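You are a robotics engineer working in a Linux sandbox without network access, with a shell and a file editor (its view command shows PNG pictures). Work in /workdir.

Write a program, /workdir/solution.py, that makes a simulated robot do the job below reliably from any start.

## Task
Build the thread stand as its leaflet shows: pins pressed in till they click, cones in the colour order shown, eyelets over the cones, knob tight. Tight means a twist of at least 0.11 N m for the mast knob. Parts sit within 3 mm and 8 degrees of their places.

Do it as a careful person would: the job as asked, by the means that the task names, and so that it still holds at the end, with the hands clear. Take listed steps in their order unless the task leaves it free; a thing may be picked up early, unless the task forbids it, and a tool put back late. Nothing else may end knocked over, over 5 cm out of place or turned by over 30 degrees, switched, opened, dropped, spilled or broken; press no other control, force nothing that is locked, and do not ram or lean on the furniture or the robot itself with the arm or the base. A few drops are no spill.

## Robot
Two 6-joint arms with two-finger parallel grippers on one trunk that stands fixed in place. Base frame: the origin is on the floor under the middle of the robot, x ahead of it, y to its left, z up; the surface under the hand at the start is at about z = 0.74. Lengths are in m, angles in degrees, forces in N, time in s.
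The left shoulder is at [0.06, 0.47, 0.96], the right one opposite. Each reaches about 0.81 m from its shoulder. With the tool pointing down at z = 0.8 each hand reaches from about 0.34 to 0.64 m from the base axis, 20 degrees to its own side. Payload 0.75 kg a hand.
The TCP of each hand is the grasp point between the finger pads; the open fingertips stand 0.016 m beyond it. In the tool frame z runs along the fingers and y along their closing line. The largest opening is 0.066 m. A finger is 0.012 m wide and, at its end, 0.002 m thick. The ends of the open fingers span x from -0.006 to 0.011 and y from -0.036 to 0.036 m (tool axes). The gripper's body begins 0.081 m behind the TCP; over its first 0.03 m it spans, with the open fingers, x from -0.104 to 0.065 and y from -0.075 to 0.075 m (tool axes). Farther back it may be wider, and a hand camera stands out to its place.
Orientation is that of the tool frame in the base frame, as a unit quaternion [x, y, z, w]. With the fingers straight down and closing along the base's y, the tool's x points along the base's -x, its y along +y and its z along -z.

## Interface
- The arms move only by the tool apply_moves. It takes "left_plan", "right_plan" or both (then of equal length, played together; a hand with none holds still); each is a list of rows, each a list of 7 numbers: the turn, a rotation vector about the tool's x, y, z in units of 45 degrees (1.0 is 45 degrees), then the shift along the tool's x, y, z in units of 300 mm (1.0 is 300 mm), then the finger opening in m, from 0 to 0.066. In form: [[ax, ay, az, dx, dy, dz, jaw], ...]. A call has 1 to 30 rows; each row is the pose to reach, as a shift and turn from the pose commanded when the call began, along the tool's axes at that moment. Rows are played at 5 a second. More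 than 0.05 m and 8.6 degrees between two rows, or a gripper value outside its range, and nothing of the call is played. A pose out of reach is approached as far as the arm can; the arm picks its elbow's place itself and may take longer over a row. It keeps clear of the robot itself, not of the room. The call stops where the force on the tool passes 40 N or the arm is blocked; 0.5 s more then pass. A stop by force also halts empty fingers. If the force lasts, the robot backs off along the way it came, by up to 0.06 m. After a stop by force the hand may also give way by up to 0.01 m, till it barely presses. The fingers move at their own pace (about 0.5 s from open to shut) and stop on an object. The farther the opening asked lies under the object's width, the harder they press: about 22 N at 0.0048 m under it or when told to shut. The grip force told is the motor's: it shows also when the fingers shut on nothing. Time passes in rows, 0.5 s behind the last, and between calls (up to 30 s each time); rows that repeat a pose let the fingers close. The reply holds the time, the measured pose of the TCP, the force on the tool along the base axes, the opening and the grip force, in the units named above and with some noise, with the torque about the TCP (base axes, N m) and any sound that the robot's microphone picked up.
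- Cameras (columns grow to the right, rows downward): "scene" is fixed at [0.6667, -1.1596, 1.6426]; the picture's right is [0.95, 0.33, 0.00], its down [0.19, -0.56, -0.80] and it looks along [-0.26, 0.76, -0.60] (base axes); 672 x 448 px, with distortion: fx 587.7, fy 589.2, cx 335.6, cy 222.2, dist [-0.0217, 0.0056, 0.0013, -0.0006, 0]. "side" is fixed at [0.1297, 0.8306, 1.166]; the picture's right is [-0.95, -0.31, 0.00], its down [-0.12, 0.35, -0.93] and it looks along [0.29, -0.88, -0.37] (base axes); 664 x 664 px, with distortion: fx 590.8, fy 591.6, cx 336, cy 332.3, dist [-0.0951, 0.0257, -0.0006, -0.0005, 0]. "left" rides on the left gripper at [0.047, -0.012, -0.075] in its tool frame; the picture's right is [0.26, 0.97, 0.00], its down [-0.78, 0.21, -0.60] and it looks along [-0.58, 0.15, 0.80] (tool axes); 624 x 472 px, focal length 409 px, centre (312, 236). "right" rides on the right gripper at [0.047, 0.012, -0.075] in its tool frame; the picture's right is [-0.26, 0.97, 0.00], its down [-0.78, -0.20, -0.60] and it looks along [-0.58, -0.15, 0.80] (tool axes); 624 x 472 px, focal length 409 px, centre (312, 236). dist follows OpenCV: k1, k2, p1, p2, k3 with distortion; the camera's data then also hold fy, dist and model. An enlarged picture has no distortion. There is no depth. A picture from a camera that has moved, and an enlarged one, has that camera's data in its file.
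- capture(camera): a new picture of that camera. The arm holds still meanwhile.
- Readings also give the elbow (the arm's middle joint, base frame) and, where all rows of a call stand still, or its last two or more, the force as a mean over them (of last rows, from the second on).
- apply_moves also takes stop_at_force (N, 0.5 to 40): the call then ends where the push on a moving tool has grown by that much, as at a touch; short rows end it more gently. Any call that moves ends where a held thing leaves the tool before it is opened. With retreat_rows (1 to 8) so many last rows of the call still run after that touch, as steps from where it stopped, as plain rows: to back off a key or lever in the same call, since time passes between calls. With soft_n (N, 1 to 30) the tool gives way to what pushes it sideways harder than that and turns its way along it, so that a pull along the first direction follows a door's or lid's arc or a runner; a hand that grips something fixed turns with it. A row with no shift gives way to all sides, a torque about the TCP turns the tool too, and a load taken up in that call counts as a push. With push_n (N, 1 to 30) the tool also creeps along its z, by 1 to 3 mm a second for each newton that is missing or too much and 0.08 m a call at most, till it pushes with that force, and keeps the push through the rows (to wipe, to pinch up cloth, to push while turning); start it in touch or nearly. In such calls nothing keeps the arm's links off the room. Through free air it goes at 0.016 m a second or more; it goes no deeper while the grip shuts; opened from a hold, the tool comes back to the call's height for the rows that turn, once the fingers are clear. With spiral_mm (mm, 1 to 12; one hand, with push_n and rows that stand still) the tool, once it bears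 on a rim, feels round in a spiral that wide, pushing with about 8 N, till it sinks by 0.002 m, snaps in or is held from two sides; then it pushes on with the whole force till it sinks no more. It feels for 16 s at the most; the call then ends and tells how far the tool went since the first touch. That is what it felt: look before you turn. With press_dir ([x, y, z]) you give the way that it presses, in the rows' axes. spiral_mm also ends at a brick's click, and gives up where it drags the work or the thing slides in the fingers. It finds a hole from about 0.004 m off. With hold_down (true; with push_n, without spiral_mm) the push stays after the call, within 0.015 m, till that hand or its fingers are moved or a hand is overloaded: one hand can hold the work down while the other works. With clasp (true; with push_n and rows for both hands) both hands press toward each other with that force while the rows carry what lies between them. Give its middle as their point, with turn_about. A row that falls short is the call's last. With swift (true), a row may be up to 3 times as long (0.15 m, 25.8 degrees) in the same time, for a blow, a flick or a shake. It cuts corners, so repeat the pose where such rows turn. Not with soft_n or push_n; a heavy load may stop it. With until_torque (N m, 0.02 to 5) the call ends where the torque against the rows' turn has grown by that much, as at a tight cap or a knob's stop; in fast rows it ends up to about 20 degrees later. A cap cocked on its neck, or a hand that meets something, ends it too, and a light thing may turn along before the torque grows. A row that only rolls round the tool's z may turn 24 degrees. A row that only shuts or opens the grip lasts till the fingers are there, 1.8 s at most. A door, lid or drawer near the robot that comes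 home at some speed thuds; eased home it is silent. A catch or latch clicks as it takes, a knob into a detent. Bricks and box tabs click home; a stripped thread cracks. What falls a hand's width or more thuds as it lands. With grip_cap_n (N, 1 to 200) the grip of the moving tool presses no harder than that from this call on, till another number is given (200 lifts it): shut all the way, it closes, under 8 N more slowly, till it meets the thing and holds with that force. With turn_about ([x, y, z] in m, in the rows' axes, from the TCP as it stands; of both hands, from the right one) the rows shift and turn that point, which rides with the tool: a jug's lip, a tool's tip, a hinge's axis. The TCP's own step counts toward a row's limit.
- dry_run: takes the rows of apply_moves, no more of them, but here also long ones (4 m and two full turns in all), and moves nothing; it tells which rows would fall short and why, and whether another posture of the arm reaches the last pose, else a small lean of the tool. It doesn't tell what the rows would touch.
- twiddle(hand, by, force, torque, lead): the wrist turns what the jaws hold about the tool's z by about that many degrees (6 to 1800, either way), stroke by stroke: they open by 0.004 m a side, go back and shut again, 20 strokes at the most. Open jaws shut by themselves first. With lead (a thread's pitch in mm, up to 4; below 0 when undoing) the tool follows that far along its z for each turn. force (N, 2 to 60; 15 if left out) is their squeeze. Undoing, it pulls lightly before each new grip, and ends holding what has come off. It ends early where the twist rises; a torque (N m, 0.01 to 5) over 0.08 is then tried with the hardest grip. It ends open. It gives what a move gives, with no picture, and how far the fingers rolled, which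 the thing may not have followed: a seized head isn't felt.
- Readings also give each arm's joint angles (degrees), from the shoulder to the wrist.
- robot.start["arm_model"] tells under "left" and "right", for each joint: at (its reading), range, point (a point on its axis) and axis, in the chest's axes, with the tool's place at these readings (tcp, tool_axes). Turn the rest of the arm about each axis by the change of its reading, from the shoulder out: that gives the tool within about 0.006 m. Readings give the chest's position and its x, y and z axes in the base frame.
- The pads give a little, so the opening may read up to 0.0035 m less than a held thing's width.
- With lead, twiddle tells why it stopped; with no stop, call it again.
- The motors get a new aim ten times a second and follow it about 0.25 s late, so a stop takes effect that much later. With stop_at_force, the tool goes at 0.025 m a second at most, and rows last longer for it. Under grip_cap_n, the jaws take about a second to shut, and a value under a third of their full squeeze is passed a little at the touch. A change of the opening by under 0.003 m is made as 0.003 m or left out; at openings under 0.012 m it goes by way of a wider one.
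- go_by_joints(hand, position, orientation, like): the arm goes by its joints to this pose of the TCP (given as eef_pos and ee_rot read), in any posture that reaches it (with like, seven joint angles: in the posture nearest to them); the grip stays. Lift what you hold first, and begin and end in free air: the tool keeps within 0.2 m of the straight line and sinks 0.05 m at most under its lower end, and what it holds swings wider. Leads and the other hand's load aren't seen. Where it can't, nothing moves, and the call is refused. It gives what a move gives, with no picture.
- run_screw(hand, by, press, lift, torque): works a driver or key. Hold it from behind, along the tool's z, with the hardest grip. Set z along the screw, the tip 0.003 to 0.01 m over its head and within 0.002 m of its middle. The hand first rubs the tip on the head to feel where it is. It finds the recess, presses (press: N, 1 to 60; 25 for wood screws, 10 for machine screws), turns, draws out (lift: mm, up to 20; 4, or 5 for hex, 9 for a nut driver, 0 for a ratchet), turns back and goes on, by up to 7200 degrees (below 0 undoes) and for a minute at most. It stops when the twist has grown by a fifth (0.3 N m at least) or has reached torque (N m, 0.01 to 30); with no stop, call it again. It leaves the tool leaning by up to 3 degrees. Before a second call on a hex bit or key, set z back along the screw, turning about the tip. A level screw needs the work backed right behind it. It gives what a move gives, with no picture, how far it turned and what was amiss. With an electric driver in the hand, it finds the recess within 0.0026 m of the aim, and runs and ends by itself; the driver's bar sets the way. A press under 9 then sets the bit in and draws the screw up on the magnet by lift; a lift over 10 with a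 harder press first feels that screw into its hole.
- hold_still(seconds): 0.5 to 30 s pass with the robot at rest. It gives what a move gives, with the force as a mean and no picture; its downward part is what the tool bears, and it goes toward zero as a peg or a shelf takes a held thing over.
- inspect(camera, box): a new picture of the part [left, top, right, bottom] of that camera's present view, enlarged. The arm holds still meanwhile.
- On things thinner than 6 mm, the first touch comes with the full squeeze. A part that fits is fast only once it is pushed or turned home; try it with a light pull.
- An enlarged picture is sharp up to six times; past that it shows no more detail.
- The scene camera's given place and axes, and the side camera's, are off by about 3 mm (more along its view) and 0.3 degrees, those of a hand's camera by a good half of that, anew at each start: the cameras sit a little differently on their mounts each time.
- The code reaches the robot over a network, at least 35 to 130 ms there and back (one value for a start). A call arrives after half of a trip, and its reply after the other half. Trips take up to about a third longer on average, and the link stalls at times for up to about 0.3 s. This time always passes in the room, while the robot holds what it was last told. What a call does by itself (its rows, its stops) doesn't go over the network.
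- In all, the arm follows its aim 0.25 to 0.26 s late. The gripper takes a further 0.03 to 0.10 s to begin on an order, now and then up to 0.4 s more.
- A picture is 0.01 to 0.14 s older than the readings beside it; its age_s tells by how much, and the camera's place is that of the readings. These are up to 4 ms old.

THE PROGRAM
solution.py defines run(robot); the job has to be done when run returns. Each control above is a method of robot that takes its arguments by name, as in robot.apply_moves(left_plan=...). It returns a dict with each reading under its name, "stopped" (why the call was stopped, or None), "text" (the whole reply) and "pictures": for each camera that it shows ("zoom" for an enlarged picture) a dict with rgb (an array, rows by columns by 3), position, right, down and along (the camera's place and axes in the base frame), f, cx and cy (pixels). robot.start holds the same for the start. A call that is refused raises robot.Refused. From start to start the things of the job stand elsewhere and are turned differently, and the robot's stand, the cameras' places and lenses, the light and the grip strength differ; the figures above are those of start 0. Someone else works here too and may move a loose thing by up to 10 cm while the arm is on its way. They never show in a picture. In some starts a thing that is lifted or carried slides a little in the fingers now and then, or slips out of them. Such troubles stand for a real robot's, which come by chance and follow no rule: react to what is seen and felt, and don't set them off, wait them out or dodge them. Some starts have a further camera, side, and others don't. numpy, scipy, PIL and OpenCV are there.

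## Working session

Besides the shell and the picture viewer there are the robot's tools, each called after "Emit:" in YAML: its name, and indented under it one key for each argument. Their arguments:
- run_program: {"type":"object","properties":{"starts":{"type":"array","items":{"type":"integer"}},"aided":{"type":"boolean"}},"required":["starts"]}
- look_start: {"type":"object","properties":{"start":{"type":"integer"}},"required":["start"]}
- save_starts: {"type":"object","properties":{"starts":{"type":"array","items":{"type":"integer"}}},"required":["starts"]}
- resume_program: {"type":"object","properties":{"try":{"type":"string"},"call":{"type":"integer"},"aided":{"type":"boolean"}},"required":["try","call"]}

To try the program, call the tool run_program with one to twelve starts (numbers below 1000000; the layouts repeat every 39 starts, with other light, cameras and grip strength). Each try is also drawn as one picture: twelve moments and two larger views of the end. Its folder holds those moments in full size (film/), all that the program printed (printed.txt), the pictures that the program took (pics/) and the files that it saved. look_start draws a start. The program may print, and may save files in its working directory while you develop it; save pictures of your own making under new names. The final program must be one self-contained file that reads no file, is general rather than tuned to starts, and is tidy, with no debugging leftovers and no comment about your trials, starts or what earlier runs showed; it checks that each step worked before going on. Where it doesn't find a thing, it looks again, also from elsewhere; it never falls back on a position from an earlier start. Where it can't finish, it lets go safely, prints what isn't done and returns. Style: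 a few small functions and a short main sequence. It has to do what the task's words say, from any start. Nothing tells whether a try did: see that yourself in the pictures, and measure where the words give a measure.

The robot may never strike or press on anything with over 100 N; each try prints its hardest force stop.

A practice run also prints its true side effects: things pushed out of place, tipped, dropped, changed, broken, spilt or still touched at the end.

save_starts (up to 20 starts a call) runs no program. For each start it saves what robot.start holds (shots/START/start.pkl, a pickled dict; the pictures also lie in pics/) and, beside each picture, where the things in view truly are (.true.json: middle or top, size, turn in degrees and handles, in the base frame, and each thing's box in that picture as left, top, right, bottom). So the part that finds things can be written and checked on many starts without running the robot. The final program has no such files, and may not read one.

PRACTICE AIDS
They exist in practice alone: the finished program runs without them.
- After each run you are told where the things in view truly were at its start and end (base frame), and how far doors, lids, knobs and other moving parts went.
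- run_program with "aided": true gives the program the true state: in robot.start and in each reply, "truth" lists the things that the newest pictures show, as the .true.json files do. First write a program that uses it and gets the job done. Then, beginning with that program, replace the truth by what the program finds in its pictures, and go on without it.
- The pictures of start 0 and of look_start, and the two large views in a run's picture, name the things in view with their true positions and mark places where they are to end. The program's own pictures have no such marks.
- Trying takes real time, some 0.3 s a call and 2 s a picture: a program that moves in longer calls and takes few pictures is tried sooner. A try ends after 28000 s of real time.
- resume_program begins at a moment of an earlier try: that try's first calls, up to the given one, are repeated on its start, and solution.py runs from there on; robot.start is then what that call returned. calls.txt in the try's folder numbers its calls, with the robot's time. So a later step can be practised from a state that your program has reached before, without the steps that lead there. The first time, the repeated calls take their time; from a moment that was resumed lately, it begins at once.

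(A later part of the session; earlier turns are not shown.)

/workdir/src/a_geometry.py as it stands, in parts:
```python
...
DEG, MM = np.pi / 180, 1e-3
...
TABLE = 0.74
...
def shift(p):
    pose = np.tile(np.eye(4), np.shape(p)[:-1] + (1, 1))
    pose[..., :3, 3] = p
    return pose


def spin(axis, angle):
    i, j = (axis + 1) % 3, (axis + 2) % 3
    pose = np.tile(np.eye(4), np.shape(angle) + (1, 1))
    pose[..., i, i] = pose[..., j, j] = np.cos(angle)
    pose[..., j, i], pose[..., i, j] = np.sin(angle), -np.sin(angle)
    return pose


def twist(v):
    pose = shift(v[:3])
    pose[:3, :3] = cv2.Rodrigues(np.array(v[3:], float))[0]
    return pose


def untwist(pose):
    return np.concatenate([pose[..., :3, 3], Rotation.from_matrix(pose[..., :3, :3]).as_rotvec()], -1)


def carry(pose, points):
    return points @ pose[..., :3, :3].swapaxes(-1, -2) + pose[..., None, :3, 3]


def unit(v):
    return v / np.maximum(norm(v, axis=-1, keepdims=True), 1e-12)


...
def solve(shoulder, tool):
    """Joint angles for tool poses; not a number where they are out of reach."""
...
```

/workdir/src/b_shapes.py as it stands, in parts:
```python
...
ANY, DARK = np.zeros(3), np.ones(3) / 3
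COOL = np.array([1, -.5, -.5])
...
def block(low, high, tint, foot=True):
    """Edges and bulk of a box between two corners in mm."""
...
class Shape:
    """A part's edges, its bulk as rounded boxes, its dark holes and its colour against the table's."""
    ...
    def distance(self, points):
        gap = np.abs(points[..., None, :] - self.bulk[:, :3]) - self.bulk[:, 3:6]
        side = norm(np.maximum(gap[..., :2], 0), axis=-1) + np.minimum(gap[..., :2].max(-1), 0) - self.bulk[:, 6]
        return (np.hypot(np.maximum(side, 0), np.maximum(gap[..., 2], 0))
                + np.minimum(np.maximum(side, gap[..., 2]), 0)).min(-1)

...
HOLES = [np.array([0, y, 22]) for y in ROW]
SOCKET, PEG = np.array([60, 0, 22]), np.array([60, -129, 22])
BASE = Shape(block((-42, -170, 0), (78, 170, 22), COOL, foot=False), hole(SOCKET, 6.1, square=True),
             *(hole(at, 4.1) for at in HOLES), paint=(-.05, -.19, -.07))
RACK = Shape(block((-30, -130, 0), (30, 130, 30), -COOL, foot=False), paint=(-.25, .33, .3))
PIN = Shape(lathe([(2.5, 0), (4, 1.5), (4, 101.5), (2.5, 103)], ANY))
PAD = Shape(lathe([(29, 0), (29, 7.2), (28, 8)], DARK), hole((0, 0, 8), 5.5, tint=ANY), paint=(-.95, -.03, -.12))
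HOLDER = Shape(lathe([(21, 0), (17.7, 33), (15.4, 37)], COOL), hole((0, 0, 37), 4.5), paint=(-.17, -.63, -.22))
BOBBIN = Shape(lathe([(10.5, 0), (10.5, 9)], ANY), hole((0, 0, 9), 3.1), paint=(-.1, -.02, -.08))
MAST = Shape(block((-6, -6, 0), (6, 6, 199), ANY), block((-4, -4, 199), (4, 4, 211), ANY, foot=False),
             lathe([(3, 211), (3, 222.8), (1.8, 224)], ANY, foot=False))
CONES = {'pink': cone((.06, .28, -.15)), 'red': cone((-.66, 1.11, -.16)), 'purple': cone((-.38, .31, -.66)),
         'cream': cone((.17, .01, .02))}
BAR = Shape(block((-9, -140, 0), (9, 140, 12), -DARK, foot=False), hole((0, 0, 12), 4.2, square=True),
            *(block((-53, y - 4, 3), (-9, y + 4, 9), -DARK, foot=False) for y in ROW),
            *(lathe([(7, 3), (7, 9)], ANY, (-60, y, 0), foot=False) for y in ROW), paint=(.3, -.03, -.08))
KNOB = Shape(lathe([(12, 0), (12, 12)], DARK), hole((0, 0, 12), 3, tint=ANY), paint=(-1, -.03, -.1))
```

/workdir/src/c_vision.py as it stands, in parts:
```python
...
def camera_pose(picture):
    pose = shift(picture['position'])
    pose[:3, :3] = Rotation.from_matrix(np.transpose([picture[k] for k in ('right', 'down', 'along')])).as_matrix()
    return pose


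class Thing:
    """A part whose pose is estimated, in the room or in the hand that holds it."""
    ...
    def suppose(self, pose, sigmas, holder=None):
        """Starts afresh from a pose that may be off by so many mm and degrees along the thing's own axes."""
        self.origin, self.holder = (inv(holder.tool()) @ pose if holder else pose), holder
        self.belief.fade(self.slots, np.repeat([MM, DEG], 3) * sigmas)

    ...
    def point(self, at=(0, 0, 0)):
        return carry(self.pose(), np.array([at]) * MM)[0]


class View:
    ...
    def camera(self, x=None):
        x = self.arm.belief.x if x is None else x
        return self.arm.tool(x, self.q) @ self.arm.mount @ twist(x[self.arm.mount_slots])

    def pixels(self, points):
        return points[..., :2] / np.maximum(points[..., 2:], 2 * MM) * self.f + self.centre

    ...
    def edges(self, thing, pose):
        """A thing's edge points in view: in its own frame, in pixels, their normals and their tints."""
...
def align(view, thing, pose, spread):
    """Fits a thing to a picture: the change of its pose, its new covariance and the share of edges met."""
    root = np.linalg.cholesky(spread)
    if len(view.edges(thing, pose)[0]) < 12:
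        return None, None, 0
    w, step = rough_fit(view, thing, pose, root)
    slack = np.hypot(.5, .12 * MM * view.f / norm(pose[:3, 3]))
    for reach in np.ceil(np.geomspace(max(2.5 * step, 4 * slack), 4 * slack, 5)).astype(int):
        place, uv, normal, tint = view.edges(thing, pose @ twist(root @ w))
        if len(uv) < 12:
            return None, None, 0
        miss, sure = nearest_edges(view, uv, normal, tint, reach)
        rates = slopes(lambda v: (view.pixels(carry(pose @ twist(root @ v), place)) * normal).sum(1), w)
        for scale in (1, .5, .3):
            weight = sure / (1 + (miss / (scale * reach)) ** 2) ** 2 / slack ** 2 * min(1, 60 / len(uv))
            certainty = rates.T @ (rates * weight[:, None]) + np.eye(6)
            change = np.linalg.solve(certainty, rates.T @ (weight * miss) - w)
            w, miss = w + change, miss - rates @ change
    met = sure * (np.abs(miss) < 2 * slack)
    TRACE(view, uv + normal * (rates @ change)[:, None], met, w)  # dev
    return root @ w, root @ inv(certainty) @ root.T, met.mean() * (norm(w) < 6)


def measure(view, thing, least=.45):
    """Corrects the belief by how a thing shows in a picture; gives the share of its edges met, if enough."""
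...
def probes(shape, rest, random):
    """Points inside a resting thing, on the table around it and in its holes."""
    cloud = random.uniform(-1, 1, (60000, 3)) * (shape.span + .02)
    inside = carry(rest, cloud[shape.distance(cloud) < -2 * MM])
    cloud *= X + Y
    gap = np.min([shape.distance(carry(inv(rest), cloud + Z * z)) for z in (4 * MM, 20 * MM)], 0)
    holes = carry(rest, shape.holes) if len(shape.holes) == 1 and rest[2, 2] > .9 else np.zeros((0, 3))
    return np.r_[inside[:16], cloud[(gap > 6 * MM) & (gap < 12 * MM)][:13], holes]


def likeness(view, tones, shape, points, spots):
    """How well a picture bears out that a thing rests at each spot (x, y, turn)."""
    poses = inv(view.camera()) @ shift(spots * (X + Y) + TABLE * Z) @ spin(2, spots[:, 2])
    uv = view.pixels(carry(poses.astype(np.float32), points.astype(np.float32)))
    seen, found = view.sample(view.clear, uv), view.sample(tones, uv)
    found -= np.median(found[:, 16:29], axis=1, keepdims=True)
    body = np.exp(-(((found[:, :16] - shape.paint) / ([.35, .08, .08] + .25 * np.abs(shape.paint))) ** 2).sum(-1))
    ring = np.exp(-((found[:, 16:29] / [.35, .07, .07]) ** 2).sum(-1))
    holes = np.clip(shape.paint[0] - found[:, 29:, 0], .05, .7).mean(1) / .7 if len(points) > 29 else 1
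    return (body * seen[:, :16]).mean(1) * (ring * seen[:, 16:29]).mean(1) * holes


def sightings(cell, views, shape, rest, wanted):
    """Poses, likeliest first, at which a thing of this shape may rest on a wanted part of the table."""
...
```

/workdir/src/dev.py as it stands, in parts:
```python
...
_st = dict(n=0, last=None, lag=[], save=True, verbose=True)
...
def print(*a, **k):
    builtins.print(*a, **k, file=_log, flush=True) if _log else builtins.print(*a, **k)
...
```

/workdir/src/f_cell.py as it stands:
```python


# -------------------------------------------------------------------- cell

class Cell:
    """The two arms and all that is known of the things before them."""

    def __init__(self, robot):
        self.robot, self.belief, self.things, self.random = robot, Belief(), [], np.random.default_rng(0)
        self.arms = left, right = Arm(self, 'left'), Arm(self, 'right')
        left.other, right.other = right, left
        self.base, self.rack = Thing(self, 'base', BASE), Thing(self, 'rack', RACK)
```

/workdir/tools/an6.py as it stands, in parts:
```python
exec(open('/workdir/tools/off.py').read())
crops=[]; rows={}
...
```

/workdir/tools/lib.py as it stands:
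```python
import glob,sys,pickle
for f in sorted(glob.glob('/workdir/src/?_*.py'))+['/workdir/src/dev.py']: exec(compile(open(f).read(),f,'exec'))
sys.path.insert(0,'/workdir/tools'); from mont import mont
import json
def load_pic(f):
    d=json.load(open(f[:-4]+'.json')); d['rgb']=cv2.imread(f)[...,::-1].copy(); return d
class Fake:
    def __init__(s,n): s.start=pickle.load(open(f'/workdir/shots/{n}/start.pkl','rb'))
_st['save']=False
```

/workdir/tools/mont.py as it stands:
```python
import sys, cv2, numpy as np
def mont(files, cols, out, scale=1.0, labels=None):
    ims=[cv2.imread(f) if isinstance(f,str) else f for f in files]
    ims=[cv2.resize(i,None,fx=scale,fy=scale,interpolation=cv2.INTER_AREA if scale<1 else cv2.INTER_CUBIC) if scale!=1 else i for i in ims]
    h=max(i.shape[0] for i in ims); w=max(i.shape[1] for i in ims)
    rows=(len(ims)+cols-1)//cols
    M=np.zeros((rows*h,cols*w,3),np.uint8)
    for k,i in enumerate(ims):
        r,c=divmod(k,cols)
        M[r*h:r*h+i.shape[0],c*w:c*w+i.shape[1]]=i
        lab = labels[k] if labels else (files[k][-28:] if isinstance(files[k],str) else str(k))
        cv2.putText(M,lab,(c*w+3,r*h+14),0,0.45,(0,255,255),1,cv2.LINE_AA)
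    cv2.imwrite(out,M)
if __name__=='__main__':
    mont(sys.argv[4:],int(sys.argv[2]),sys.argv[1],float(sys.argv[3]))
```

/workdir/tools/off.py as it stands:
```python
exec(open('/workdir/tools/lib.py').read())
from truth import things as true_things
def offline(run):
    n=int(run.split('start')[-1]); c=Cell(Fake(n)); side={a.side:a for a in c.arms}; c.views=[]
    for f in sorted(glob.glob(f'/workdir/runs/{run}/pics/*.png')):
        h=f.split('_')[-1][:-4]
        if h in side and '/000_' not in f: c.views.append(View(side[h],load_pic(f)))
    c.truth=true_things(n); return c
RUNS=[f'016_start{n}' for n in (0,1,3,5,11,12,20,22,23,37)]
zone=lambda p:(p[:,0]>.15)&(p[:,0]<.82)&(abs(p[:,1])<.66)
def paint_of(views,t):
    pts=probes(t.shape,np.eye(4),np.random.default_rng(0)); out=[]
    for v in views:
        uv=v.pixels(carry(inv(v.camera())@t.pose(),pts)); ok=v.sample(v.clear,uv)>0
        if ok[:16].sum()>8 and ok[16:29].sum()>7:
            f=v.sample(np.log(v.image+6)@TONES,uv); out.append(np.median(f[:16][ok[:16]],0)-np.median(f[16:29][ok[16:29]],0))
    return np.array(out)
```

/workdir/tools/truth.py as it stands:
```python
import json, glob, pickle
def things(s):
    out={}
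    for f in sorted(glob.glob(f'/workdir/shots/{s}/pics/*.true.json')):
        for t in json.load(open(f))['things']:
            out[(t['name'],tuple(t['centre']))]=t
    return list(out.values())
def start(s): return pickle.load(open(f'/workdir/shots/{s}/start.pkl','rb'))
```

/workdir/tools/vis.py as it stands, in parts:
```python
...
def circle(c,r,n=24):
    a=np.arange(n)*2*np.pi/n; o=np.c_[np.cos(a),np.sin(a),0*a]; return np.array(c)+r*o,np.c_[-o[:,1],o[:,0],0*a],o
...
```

```bash
cd /workdir && python - <<'E'
p='src/c_vision.py'; s=open(p).read()
s=s.replace("return np.r_[inside[:16], cloud[(gap > 6 * MM) & (gap < 12 * MM)][:13], holes]","return np.r_[inside[:24], cloud[np.argsort(np.abs(gap - 5 * MM - .1 * shape.span))[:21]], holes]")
s=s.replace('16:29','24:45').replace(':16]',':24]').replace('29:, 0]','45:, 0]').replace('> 29 else','> 45 else')
open(p,'w').write(s)
p='tools/off.py'; s=open(p).read()
s=s.replace('16:29','24:45').replace(':16]',':24]').replace('>8 and','>12 and').replace('>7:','>12:')
open(p,'w').write(s)
E
cat >> src/f_cell.py <<'E'


def adopt(thing, views, poses, sigmas, least=.5):
    """Takes for a thing the pose that the pictures bear out best; tells whether any is good enough."""
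    belief, outcomes = thing.belief, [(.15, thing.origin, thing.holder, thing.belief.x, thing.belief.cov)]
    for pose in poses:
        belief.x, belief.cov = outcomes[0][3].copy(), outcomes[0][4].copy()
        thing.suppose(pose, sigmas)
        counts = np.array([len(view.edges(thing, inv(view.camera()) @ pose)[0]) for view in views])
        order = np.argsort(-counts * thing.cell.random.uniform(.6, 1, len(views)))[:(counts > .4 * counts.max()).sum()]
        shares = np.array([measure(views[k], thing, least) for k in order])
        outcomes.append(((np.maximum(shares, .25) - least).sum(), pose, None, belief.x, belief.cov))
    best = max(outcomes, key=lambda outcome: outcome[0])
    ADOPT(thing, outcomes)  # dev
    _, thing.origin, thing.holder, belief.x, belief.cov = best
    return best is not outcomes[0]
E
cat >> src/dev.py <<'E'
def ADOPT(thing, outcomes):
    if _st.get('adopt', True): print('   adopt', thing.name, [(round(float(o[0]), 2), ((o[1] @ twist(o[3][thing.slots]))[:2, 3] / MM).round().astype(int).tolist()) for o in outcomes[1:]])
E
cat > tools/an7.py <<'E'
exec(open('/workdir/tools/off.py').read())
for run in RUNS:
    c=offline(run); t0=time.time(); print(run)
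    _st['verbose']=True
    S=sightings(c,c.views[:2]+c.views[6:8],BASE,np.eye(4),zone)
    _st['verbose']=False
    S=[P if P[0,0]>0 else P@shift(.036*X)@spin(2,np.pi) for P in S[:5]]
    adopt(c.base,c.views,S,(25,25,.2,.02,.02,4),.6)
    print(untwist(c.base.pose()),np.median(paint_of(c.views,c.base),0),round(time.time()-t0,1))
    pickle.dump((c.base.origin,c.belief.x,c.belief.cov),open(f'/tmp/{run}.b','wb'))
    if run[-2:] in('20','23'):
        _st['save']=True; os.chdir('/tmp'); [measure(v,c.base) for v in c.views]; _st['save']=False
E
rm -rf /tmp/fits; time python tools/an7.py; python tools/mont.py view/a.png 4 0.62 $(ls /tmp/fits/* | head -12)
```

```text
016_start0
   sightings [[0.486, 0.419, -0.067, 3.121], [0.475, 0.451, -0.095, 3.165], [0.433, 0.379, -0.072, -0.021], [0.398, 0.451, -0.065, -3.139], [0.382, 0.412, -0.091, 0.056], [0.376, 0.419, -0.037, 3.071], [0.37, 0.385, -0.114, -0.022]]
   adopt base [(1.54, [392, -61]), (1.56, [392, -62]), (1.55, [391, -61]), (1.56, [392, -62]), (1.67, [392, -60])]
[ 0.392 -0.06   0.74   0.    -0.     0.014] [-0.003 -0.106 -0.059] 2.6
016_start1
   sightings [[0.55, 0.548, 0.012, -2.968], [0.535, 0.503, 0.006, 0.07], [0.511, 0.542, -0.013, -3.108], [0.441, 0.508, 0.029, 0.104], [0.44, 0.512, 0.059, 0.048], [0.419, 0.502, 0.08, 0.122], [0.404, 0.567, 0.024, -2.882]]
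   adopt base [(2.45, [490, 44]), (2.43, [490, 44]), (2.41, [490, 44]), (2.41, [490, 45]), (2.53, [490, 45])]
[ 0.49   0.045  0.74  -0.    -0.     0.016] [ 0.015 -0.119 -0.056] 3.0
016_start3
   sightings [[0.489, 0.53, -0.026, 3.07], [0.428, 0.494, 0.016, -0.008], [0.412, 0.508, -0.06, 3.053], [0.41, 0.5, -0.004, -0.127], [0.375, 0.496, 0.038, -0.008], [0.373, 0.467, -0.097, -0.007], [0.368, 0.471, -0.064, -0.046]]
   adopt base [(2.24, [489, -16]), (1.58, [488, -13]), (1.88, [491, -24]), (2.28, [491, -14]), (2.14, [490, -18])]
[ 0.491 -0.014  0.74   0.    -0.    -0.002] [ 0.041 -0.114 -0.058] 2.9
016_start5
   sightings [[0.541, 0.527, -0.007, -3.022], [0.491, 0.475, 0.055, -0.023], [0.46, 0.548, -0.006, -2.991], [0.45, 0.478, 0.035, 0.011], [0.413, 0.517, 0.093, 3.057], [0.412, 0.49, 0.009, -0.041], [0.398, 0.505, -0.008, 0.073]]
   adopt base [(2.08, [493, -15]), (1.69, [493, -14]), (2.05, [493, -14]), (1.81, [492, -12]), (1.29, [493, -13])]
[ 0.493 -0.015  0.74  -0.    -0.    -0.003] [ 0.049 -0.106 -0.055] 2.7
016_start11
   sightings [[0.481, 0.556, 0.019, 3.28], [0.466, 0.513, 0.012, 0.097], [0.422, 0.52, 0.064, 0.117], [0.388, 0.519, 0.085, 0.063], [0.377, 0.517, -0.008, 0.001], [0.371, 0.563, 0.117, 3.141], [0.363, 0.555, -0.037, -3.063]]
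   adopt base [(2.54, [495, 35]), (2.46, [495, 35]), (2.56, [495, 34]), (2.22, [496, 37]), (2.45, [495, 35])]
[ 0.495  0.034  0.74  -0.    -0.    -0.002] [ 0.055 -0.11  -0.056] 2.9
016_start12
   sightings [[0.665, 0.49, 0.07, 0.017], [0.531, 0.492, 0.05, 0.03], [0.518, 0.523, 0.102, -3.152], [0.492, 0.483, 0.099, 0.047], [0.462, 0.522, 0.122, -3.102], [0.438, 0.495, 0.026, 0.056], [0.429, 0.471, 0.064, 0.223]]
   adopt base [(1.94, [489, 37]), (1.95, [489, 36]), (1.86, [490, 40]), (1.85, [490, 39]), (1.86, [490, 41])]
[ 0.489  0.036  0.74   0.    -0.    -0.003] [ 0.062 -0.118 -0.056] 2.7
016_start20
   sightings [[0.563, 0.535, -0.015, 3.161], [0.527, 0.548, -0.034, -3.066], [0.475, 0.55, 0.0, -3.073], [0.468, 0.493, 0.002, -0.021], [0.429, 0.492, 0.025, -0.068], [0.425, 0.514, -0.071, 0.114], [0.423, 0.479, 0.053, 0.056]]
   adopt base [(1.59, [488, -15]), (1.64, [488, -17]), (1.6, [488, -15]), (1.56, [489, -15]), (1.58, [489, -15])]
[ 0.488 -0.017  0.74   0.    -0.     0.003] [ 0.019 -0.112 -0.054] 2.9
016_start22
   sightings [[0.495, 0.539, -0.016, -3.176], [0.489, 0.501, 0.004, -0.022], [0.46, 0.498, 0.065, -0.04], [0.446, 0.543, -0.042, -3.008], [0.432, 0.497, 0.044, -0.043], [0.376, 0.501, -0.037, 0.066], [0.373, 0.538, 0.107, -3.213]]
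   adopt base [(1.4, [484, -13]), (1.42, [484, -12]), (1.36, [482, -10]), (1.38, [484, -15]), (1.4, [484, -10])]
[ 0.484 -0.012  0.74  -0.    -0.     0.004] [ 0.011 -0.114 -0.055] 2.8
016_start23
   sightings [[0.704, 0.518, 0.104, 0.024], [0.644, 0.556, 0.11, -3.087], [0.577, 0.515, 0.137, 0.008], [0.55, 0.514, 0.161, 0.015], [0.527, 0.553, 0.135, -3.078], [0.504, 0.556, 0.08, 3.067], [0.46, 0.555, 0.058, 3.126]]
   adopt base [(1.32, [492, 84]), (1.37, [492, 84]), (1.38, [491, 85]), (1.33, [492, 86]), (1.34, [491, 85])]
[ 0.491  0.085  0.74   0.    -0.    -0.005] [ 0.029 -0.118 -0.057] 2.7
016_start37
   sightings [[0.689, 0.505, 0.117, -0.05], [0.656, 0.541, 0.112, 3.15], [0.595, 0.506, 0.147, -0.061], [0.565, 0.542, 0.143, 3.121], [0.536, 0.508, 0.173, -0.049], [0.521, 0.503, 0.067, -0.043], [0.47, 0.56, 0.104, -3.297]]
   adopt base [(1.85, [487, 81]), (1.83, [487, 82]), (1.86, [486, 80]), (1.8, [486, 80]), (1.83, [487, 80])]
[ 0.486  0.08   0.74   0.    -0.    -0.008] [ 0.044 -0.113 -0.058] 2.8
real	0m31.197s
user	0m33.208s
sys	0m0.979s
```

View /workdir/view/a.png

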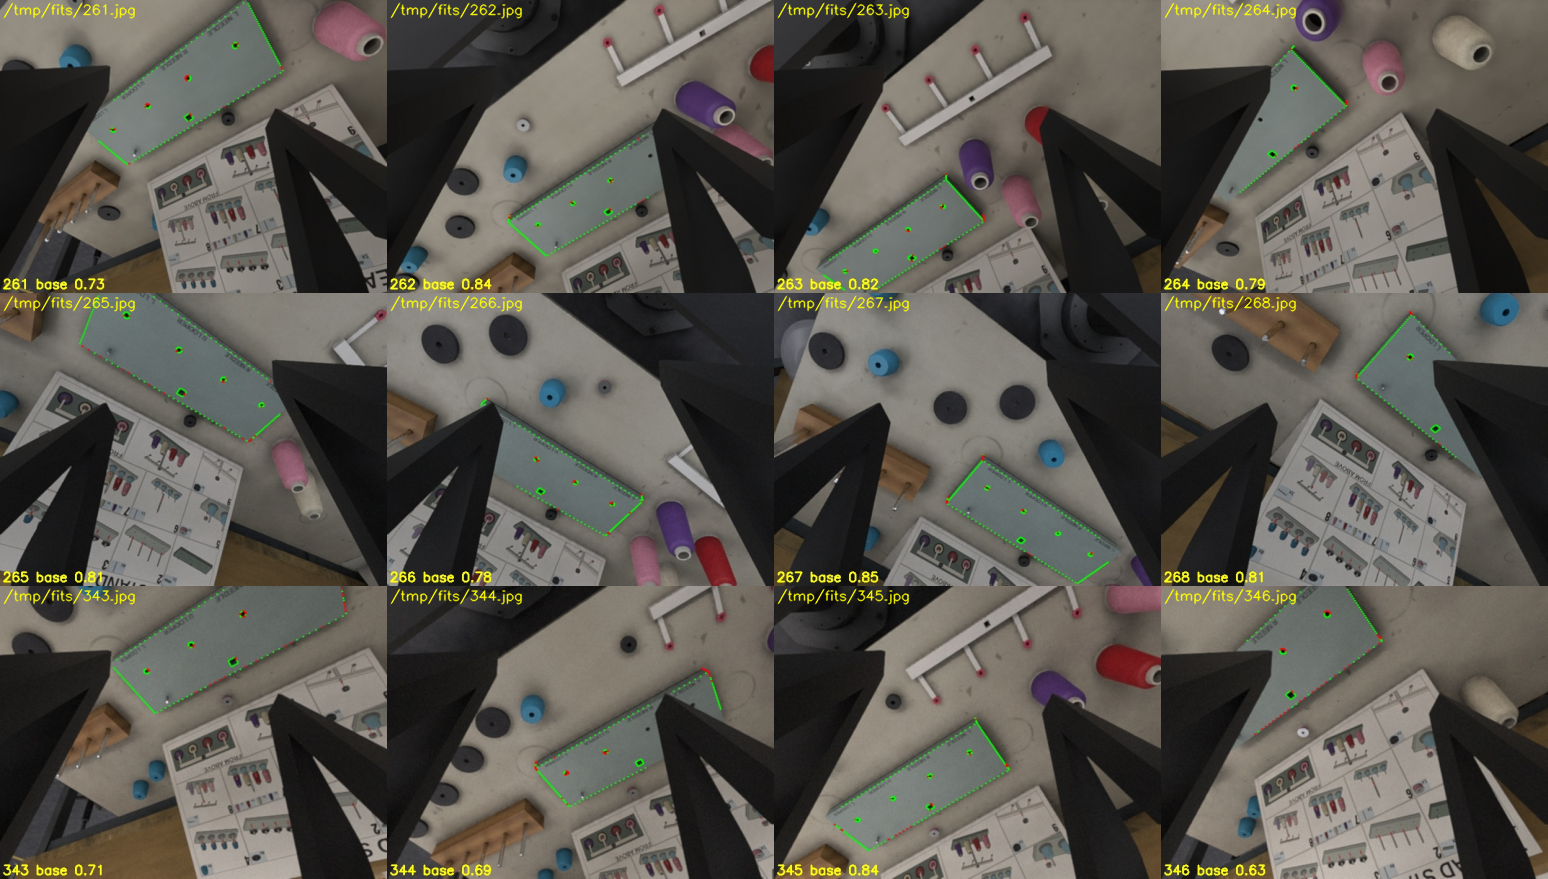

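```bash
cd /workdir && cat tools/shapefit.py && cat > tools/an8.py <<'E'
exec(open('/workdir/tools/off.py').read())
_st['verbose']=False
crops=[]
for run in ['016_start23','016_start22','016_start1']:
    c=offline(run); c.base.origin,c.belief.x,c.belief.cov=pickle.load(open(f'/tmp/{run}.b','rb'))
    for v in [c.views[i] for i in (0,6)]:
        measure(v,c.base); T=inv(v.camera())@c.base.pose()
        for P in [HOLES[1],HOLES[2],SOCKET,(78,-170,22),(-42,0,22)]:
            uv=v.pixels(carry(T,np.array([P])*MM))[0]; im=cv2.resize(cv2.getRectSubPix(v.rgb[...,::-1].copy(),(30,30),tuple(uv)),None,fx=8,fy=8,interpolation=cv2.INTER_CUBIC)
            for p in (v.edges(c.base,T)[1]-uv)*8+119.5: cv2.circle(im,(int(p[0]),int(p[1])),1,(0,0,255),-1)
            crops.append(im)
mont(crops,10,'view/a.png',.65)
E
python tools/an8.py
```

```text
exec(open('/workdir/tools/lib.py').read())
from scipy.optimize import least_squares
from scipy.spatial import cKDTree
class Still(View):
    def __init__(s,e):
        s.tag,s.rgb,s.f,s.centre,s.T=e[:5]; s.image=cv2.GaussianBlur(s.rgb.astype(np.float32),(0,0),.8); s.size=np.array(s.rgb.shape[1::-1])
        s.clear=1-cv2.dilate(cv2.morphologyEx((s.image.max(2)<(40 if e[5]=='left' else 0)).astype(np.uint8),cv2.MORPH_OPEN,np.ones((41,41),np.uint8)),np.ones((9,9),np.uint8))
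    def onz(s,uv,z):
        r=s.T[:3,:3]@np.r_[(np.array(uv)-s.centre)/s.f,1]; return s.T[:3,3]+r*(z-s.T[2,3])/r[2]
def shapefit(views,build,p0,sig,T0,s0=(3,3,.4,.1,.1,.01),reaches=(14,10,7,5,4,3)):
    p0=np.array(p0,float); p=p0.copy(); s0=np.array(s0)*np.repeat([MM,DEG],3); Ts=[]
    for v in views:
        T=inv(v.T)@T0; ch,_,sh=align(v,build(*p),T,np.diag(s0**2)); Ts.append(ch/s0)
    x=np.r_[0*p,np.concatenate(Ts)]; n=len(p)
    def outl(x,k): return views[k].edges(build(*(p0+x[:n]*sig)),inv(views[k].T)@T0@twist(x[n+6*k:n+6*k+6]*s0))
    for reach in reaches:
        G=[]
        for k,v in enumerate(views):
            _,uv,nn,t=outl(x,k); m,w=nearest_edges(v,uv,nn,t,reach); G.append((uv+nn*m[:,None],nn,w))
        def res(x):
            r=[x*.5]
            for k,(g,nn,w) in enumerate(G):
                _,uv,n2,_=outl(x,k); i=cKDTree(np.c_[uv,n2*30]).query(np.c_[g,nn*30])[1]; r.append(((g-uv[i])*unit(n2[i]+nn)).sum(1)*w)
            return np.concatenate(r)
        x=least_squares(res,x,loss='soft_l1',f_scale=.7,diff_step=None,x_scale=1,max_nfev=12,jac=lambda x:slopes(res,x,2e-3)).x
    ims=[]
    for k,v in enumerate(views):
        im=v.rgb[...,::-1].copy()
        for q in outl(x,k)[1]: cv2.circle(im,(int(q[0]*16),int(q[1]*16)),20,(0,255,255),-1,cv2.LINE_AA,4)
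        ims.append(im)
    print(views[0].tag,(p0+x[:n]*sig).round(2),'pose',[(x[n+6*k:n+6*k+6]*s0/np.repeat([MM,DEG],3)).round(1) for k in range(len(views))])
    return ims
```

View /workdir/view/a.png

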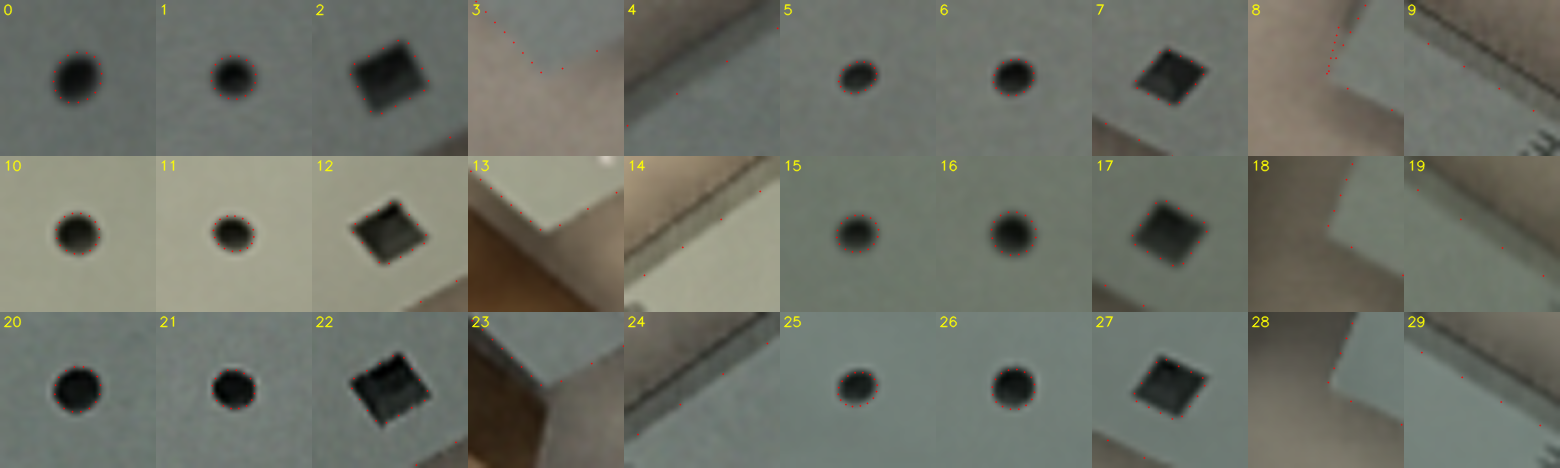

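```bash
cd /workdir && cat > tools/an9.py <<'E'
exec(open('/workdir/tools/off.py').read())
_st['verbose']=False
ims=[]
for run,idx in [('016_start23',(0,3,9)),('016_start20',(9,))]:
    c=offline(run); c.base.origin,c.belief.x,c.belief.cov=pickle.load(open(f'/tmp/{run}.b','rb'))
    for i in idx: ims.append(c.views[i].rgb[...,::-1].copy())
S=Fake(23).start['pictures']
ims+= [S[k]['rgb'][...,::-1].copy()[:472] for k in ('scene','side') if k in S]
for im in ims:
    for k in range(0,700,50):
        cv2.putText(im,str(k),(k,im.shape[0]-4),0,.35,(0,255,255)); cv2.putText(im,str(k),(0,k+4),0,.35,(0,255,255))
        for j in range(0,700,50): cv2.circle(im,(k,j),1,(0,255,255),-1)
mont(ims,2,'view/a.png',labels=['']*9)
E
python tools/an9.py
```

```text
(no output)
```

View /workdir/view/a.png

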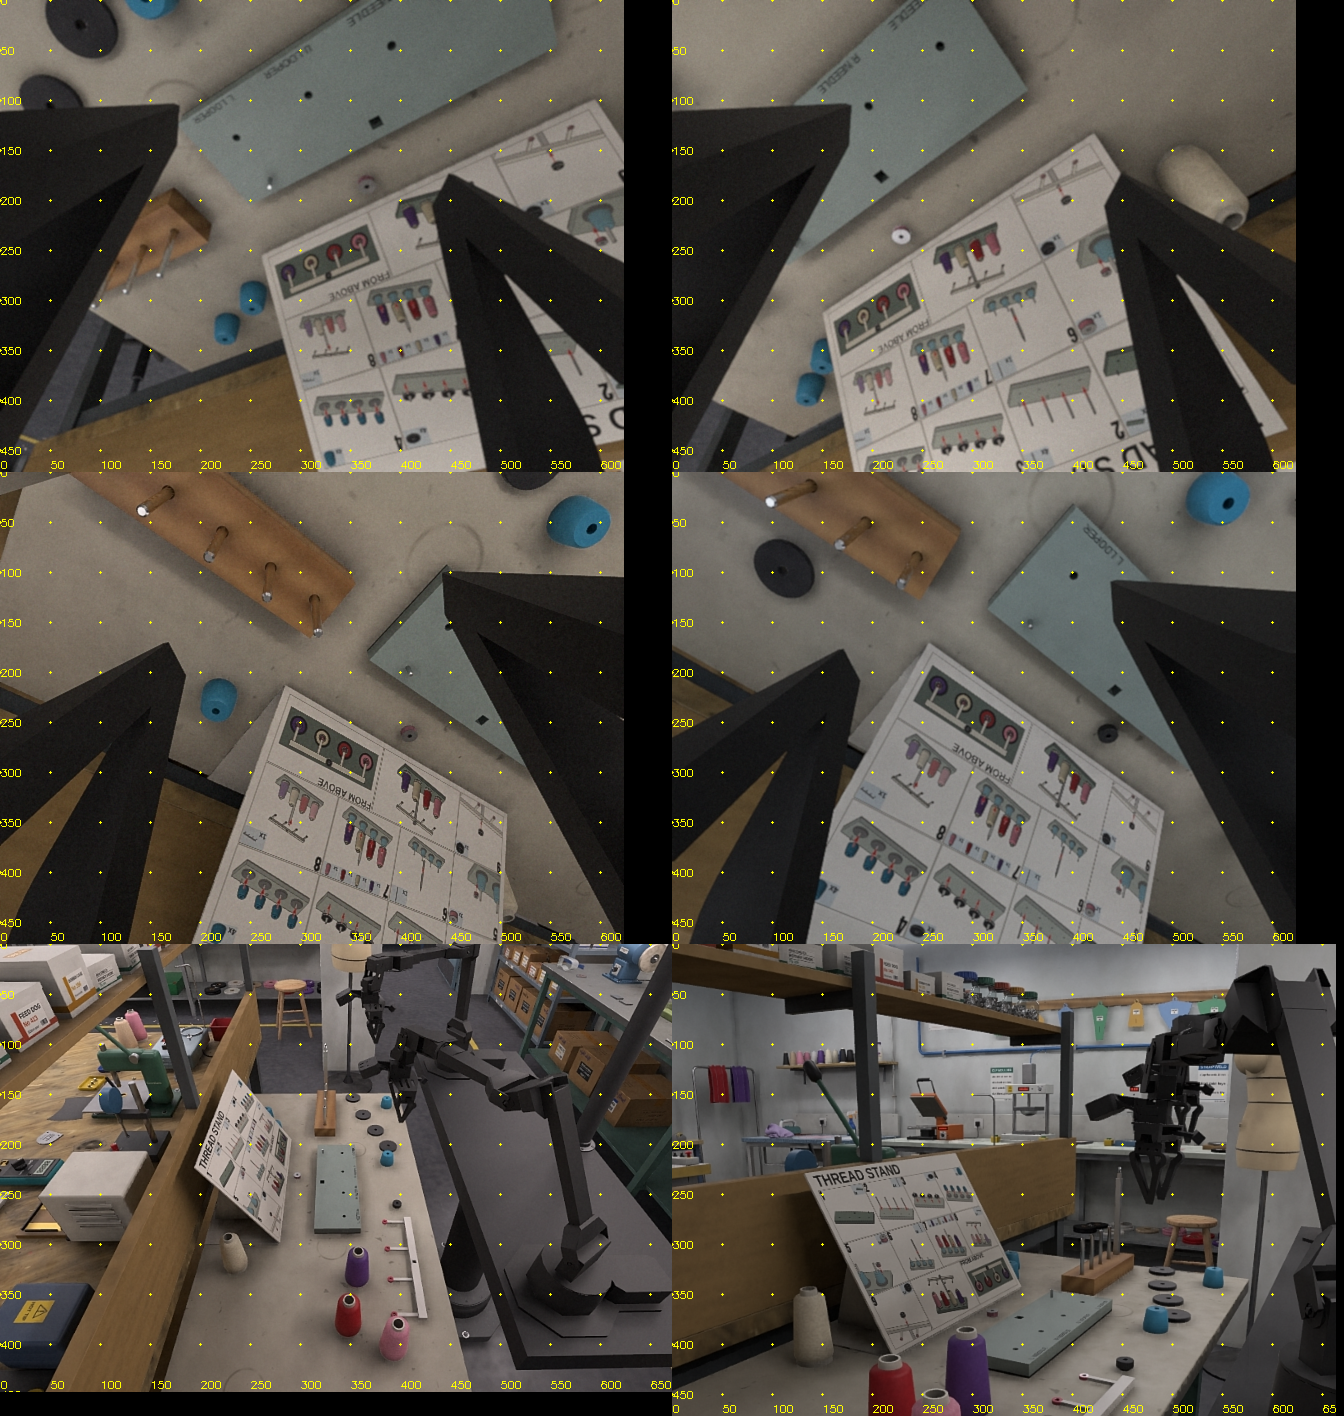

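```bash
cd /workdir && cat > tools/an10.py <<'E'
exec(open('/workdir/tools/off.py').read())
_st['verbose']=False
run='016_start23'; c=offline(run); c.base.origin,c.belief.x,c.belief.cov=pickle.load(open(f'/tmp/{run}.b','rb')); S=Fake(23).start['pictures']
def ray(k,uv):
    if isinstance(k,str):
        p=S[k]; K=np.array([[p['f'],0,p['cx']],[0,p.get('fy',p['f']),p['cy']],[0,0,1]]); n=cv2.undistortPoints(np.array([[uv]],float),K,np.array(p.get('dist',[0]*5),float))[0,0]; C=camera_pose(p)
    else: v=c.views[k]; C=v.camera(); n=(np.array(uv)-v.centre)/v.f
    return C[:3,3],unit(C[:3,:3]@np.r_[n,1])
def tri(*obs):
    R=[ray(*o) for o in obs]; A=sum(np.eye(3)-np.outer(d,d) for o,d in R); b=sum((np.eye(3)-np.outer(d,d))@o for o,d in R); P=np.linalg.solve(A,b)
    return P,np.array([norm(np.cross(P-o,d)) for o,d in R])/MM
def onp(k,uv,ax,val): o,d=ray(k,uv); return o+d*(val-o[ax])/d[ax]
print(tri((0,(262,256)),(3,(151,313)),(9,(286,214)),('side',(351,340))))
print(tri((0,(593,98)),(3,(422,133)),(9,(507,343)),('scene',(279,298)),('side',(215,406))))
print(tri((3,(614,430)),('scene',(194,223)),('side',(132,230))))
print(tri(('scene',(232,127)),('side',(284,210))))
print('board corner',tri(('scene',(251,47)),('side',(403,193))))
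print('table back edge',onp(0,(197,372),2,.74),onp(9,(165,288),2,.74),onp(3,(555,188),2,.74),onp('scene',(168,430),2,.74))
print('table front',onp('scene',(402,150),2,.74),onp('scene',(466,440),2,.74))
for uv in[(289,273),(311,262),(335,252),(360,241)]: print(tri((0,uv),(9,{289:(298,251),311:(321,264),335:(343,277),360:(366,289)}[uv[0]])))
print('rack',tri((9,(313,166)),(0,(208,239))),onp(9,(354,110),2,.77),onp(9,(313,166),2,.77))
E
python tools/an10.py
```

```text
(array([ 0.655, -0.133,  0.751]), array([1.767, 2.048, 1.531, 3.124]))
(array([0.658, 0.286, 0.748]), array([5.916, 2.775, 1.258, 2.998, 8.64 ]))
(array([0.809, 0.285, 1.003]), array([1.217, 3.093, 2.294]))
(array([ 0.808, -0.13 ,  1.001]), array([5.78, 5.78]))
board corner (array([ 0.866, -0.878,  0.994]), array([15.68, 15.68]))
table back edge [ 0.851 -0.427  0.74 ] [ 0.855 -0.195  0.74 ] [0.821 0.38  0.74 ] [0.844 0.595 0.74 ]
table front [ 0.251 -0.419  0.74 ] [0.27  0.617 0.74 ]
(array([ 0.677, -0.103,  0.777]), array([0.886, 0.886]))
(array([ 0.677, -0.068,  0.776]), array([0.05, 0.05]))
(array([ 0.678, -0.033,  0.776]), array([0.225, 0.225]))
(array([0.676, 0.002, 0.778]), array([0.133, 0.133]))
rack (array([ 0.579, -0.154,  0.773]), array([1.408, 1.408])) [ 0.512 -0.157  0.77 ] [ 0.581 -0.153  0.77 ]
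```

```bash
cd /workdir && python - <<'E'
p='src/b_shapes.py'; s=open(p).read()
s=s.replace("paint=(-.05, -.19, -.07))","paint=(.04, -.12, -.06))")
s=s.replace("block((-30, -130, 0), (30, 130, 30), -COOL","block((-35, -125, 0), (35, 125, 32), -COOL")
s+='''LEAFLET = Shape((block((0, -210, 0), (.1, 210, 297), ANY)[0], block((0, -210, 0), (90, 210, 297), ANY)[1], []))
'''
open(p,'w').write(s)
p='src/c_vision.py'; s=open(p).read()
s=s.replace("np.abs(miss) < 2 * slack","np.abs(miss) < 3 * slack")
open(p,'w').write(s)
p='src/f_cell.py'; s=open(p).read()
s=s.replace('''        self.base, self.rack = Thing(self, 'base', BASE), Thing(self, 'rack', RACK)
''','''        self.base, self.rack = Thing(self, 'base', BASE), Thing(self, 'rack', RACK)
        self.leaflet, self.mast = Thing(self, 'leaflet', LEAFLET), Thing(self, 'mast', MAST)
        self.pins, self.pads, self.holders = ([Thing(self, name, shape) for _ in HOLES] for name, shape in
                                              [('pin', PIN), ('felt pad', PAD), ('cone holder', HOLDER)])
        self.cones = [Thing(self, f'{colour} cone', shape) for colour, shape in CONES.items()]
        self.bobbin, self.bar = Thing(self, 'bobbin', BOBBIN), Thing(self, 'guide bar', BAR)
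        self.knob = Thing(self, 'knob', KNOB)

    def vacant(self, points, but=None):
        """How far these points of the table lie from all things that are known."""
        points = points * (X + Y) + (TABLE + 5 * MM) * Z
        return np.min([thing.shape.distance(carry(inv(thing.pose()), points))
                       for thing in self.things if thing is not but], 0)
''')
s+='''

def seek(cell, things, views):
    """Finds like things that stand on the table; gives those that were not found."""
    def wanted(spots):
        near = (np.abs(spots[:, :2] - cell.base.point()[:2] - (.05, 0)) < (.29, .6)).all(1)
        near[near] = cell.vacant(spots[near]) > 5 * MM
        return near
    poses, missing = sightings(cell, views, things[0].shape, np.eye(4), wanted), []
    for thing in things:
        poses = [pose for pose in poses if wanted(pose[None, :3, 3])[0]]
        if not adopt(thing, views, poses[:3], (4, 4, .2, .05, .05, 3)):
            missing.append(thing)
    return missing
'''
open(p,'w').write(s)
E
cat > tools/an11.py <<'E'
exec(open('/workdir/tools/off.py').read())
for run in RUNS:
    c=offline(run); t0=time.time(); print(run)
    _st['verbose']=False
    c.base.origin,x,cov=pickle.load(open(f'/tmp/{run}.b','rb')); c.belief.x[:len(x)]=x; c.belief.cov[:len(x),:len(x)]=cov
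    ok=adopt(c.leaflet,c.views,[c.base.pose()@shift([.14,y,.008])@spin(1,30*DEG) for y in(-.08,-.03,.03,.08)],(20,20,1,.1,.5,2))
    print(ok,untwist(inv(c.base.pose())@c.leaflet.pose()))
    _st['adopt']=False
    for g in [[c.rack]]+[[t] for t in c.cones]+[c.holders,c.pads,[c.bar],[c.knob],[c.bobbin]]:
        m=seek(c,g,c.views)
        if m: print('   MISSING',[t.name for t in m])
    _st['adopt']=True
    E=[]
    for t in c.truth:
        if t['name'] in('mast','spool pin'): continue
        d=min(((k.point((-29.4,0,0)) if k is c.bar else k.point())[:2]-t['centre'][:2] for k in c.things if t['name'].split()[-1]==k.name.split()[-1]),key=norm); E.append(norm(d)/MM)
    print('   err',np.round(E,1),'knob',c.knob.point(),'rack',untwist(c.rack.pose()),np.median(paint_of(c.views,c.rack),0),np.median(paint_of(c.views,c.bar),0),round(time.time()-t0,1))
    pickle.dump(([t.origin for t in c.things],c.belief.x,c.belief.cov),open(f'/tmp/{run}.c','wb'))
E
time python tools/an11.py
```

```text
016_start0
   adopt leaflet [(2.1, [546, -171]), (2.9, [543, -64]), (1.19, [547, -70]), (-1.06, [587, -19])]
True [ 0.151 -0.008  0.005  0.003  0.52  -0.024]
   MISSING ['cream cone']
   MISSING ['felt pad']
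   MISSING ['guide bar']
   err [  7.9  10.5   6.1  10.7   9.1   7.1   9.9   8.8  95.7 107.1   6.5   7.8 354.6   4.2] knob [ 0.23  -0.192  0.74 ] rack [ 0.494 -0.386  0.74  -0.     0.001 -3.124] [-0.344  0.227  0.243] [0.016 0.001 0.001] 36.2
016_start1
   adopt leaflet [(0.5, [653, 29]), (2.12, [647, 13]), (-0.61, [660, 123]), (0.07, [651, 120])]
True [ 0.159 -0.038  0.003  0.004  0.525 -0.03 ]
   MISSING ['rack']
   err [ 9.2  9.6 10.2  9.8 11.  13.7  7.9 12.8 12.8  8.3  6.7 11.4  8.   7.1] knob [0.472 0.28  0.74 ] rack [ 0.  0. -1.  0.  0.  0.] [ 0.086 -0.004 -0.005] [ 0.244 -0.017 -0.063] 40.6
016_start3
   adopt leaflet [(1.21, [620, -36]), (-0.07, [607, -28]), (2.03, [621, -34]), (-0.5, [610, 70])]
True [ 0.125 -0.02   0.006 -0.001  0.527 -0.012]
   MISSING ['rack']
   MISSING ['cream cone']
   err [  3.    4.4   3.1   4.5   3.5   3.4   3.2   3.7 158.    3.6   3.2   4.    4.3   2.9] knob [0.359 0.032 0.741] rack [ 0.  0. -1.  0.  0.  0.] [ 0.14  -0.002 -0.003] [ 0.283 -0.025 -0.069] 38.2
016_start5
   adopt leaflet [(2.28, [641, -121]), (1.51, [643, -130]), (-0.55, [639, -15]), (-0.25, [638, 88])]
True [ 0.151 -0.104  0.005 -0.005  0.527  0.028]
   MISSING ['cream cone']
   MISSING ['cone holder']
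   err [  1.4   1.3   1.7   1.9   2.    0.7   1.3   2.1 104.1   2.3  88.3   1.2   0.6   2.4] knob [0.408 0.032 0.741] rack [ 0.583 -0.343  0.74   0.001 -0.001  3.138] [-0.295  0.204  0.201] [ 0.289 -0.021 -0.066] 41.6
016_start11
   adopt leaflet [(0.47, [655, -65]), (-0.6, [671, 29]), (2.41, [655, 45]), (0.17, [657, 153])]
True [ 0.162  0.009  0.004  0.004  0.518 -0.001]
   MISSING ['rack']
   MISSING ['cream cone']
   err [  5.9   5.9   3.2   9.    6.8   2.9   7.4   7.9 100.2   7.3   5.9   3.8   3.2   5.6] knob [0.379 0.167 0.741] rack [ 0.  0. -1.  0.  0.  0.] [ 0.274 -0.006  0.002] [ 0.268 -0.02  -0.059] 45.3
016_start12
   adopt leaflet [(-0.24, [652, -98]), (2.96, [646, 96]), (2.46, [645, 96]), (2.95, [645, 96])]
True [ 0.159  0.06   0.005  0.002  0.526 -0.001]
   MISSING ['cream cone']
   err [  3.3   3.7   2.9   3.3   3.6   4.    3.2   3.  151.7   4.3   3.9   3.5   3.5   3.7] knob [0.607 0.117 0.741] rack [ 0.58  -0.31   0.741 -0.001  0.001 -3.095] [-0.369  0.222  0.249] [ 0.258 -0.02  -0.065] 41.2
016_start20
   adopt leaflet [(0.05, [644, -108]), (0.69, [646, -105]), (2.91, [643, 4]), (0.38, [644, 113])]
True [ 0.156  0.02   0.004 -0.001  0.526 -0.006]
   MISSING ['red cone']
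   MISSING ['cream cone']
   err [  4.    5.    5.2   4.7   3.1 128.3   3.5   2.3 110.6   3.    4.    5.1   6.3   4.5] knob [0.599 0.037 0.741] rack [ 0.574 -0.37   0.74  -0.001  0.    -3.051] [-0.481  0.247  0.309] [ 0.22  -0.022 -0.064] 44.3
016_start22
   adopt leaflet [(-0.98, [618, -90]), (-0.83, [620, 20]), (-0.35, [605, 25]), (-0.09, [603, 34])]
False [-0.484  0.014 -1.74   0.     0.    -0.004]
   MISSING ['cream cone']
   MISSING ['cone holder']
   err [ 7.8 12.5 11.8  7.5  5.9 11.   6.  80.3 92.6  3.9  6.9  9.3  8.2  6. ] knob [0.37  0.056 0.741] rack [ 0.588 -0.328  0.741 -0.001  0.002 -3.13 ] [-0.442  0.237  0.277] [ 0.225 -0.019 -0.073] 46.3
016_start23
   adopt leaflet [(1.41, [659, 77]), (2.16, [658, 78]), (1.78, [657, 79]), (0.05, [667, 194])]
True [ 0.17  -0.005 -0.002  0.01   0.519  0.026]
   MISSING ['rack']
   MISSING ['pink cone']
   MISSING ['cream cone']
   err [  2.7   2.2 103.8   2.7   1.5   3.6   2.7   3.5 288.1   2.5   2.6   2.9   3.3   2.7] knob [0.347 0.164 0.741] rack [ 0.  0. -1.  0.  0.  0.] [ 0.145 -0.003 -0.007] [ 0.292 -0.03  -0.07 ] 37.8
016_start37
   adopt leaflet [(0.53, [646, 73]), (-0.58, [663, 60]), (2.42, [644, 71]), (0.82, [649, 181])]
True [ 0.161 -0.008  0.005  0.004  0.526 -0.016]
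   MISSING ['cream cone']
   err [ 11.   14.6   8.1  12.9  13.6   7.5  12.   12.6 122.2  13.8   8.9   7.9   7.7  10. ] knob [ 0.362 -0.14   0.741] rack [ 0.574 -0.244  0.74  -0.    -0.001  3.134] [-0.265  0.219  0.239] [ 0.236 -0.019 -0.065] 39.2
real	6m52.827s
user	7m3.171s
sys	0m2.616s
```

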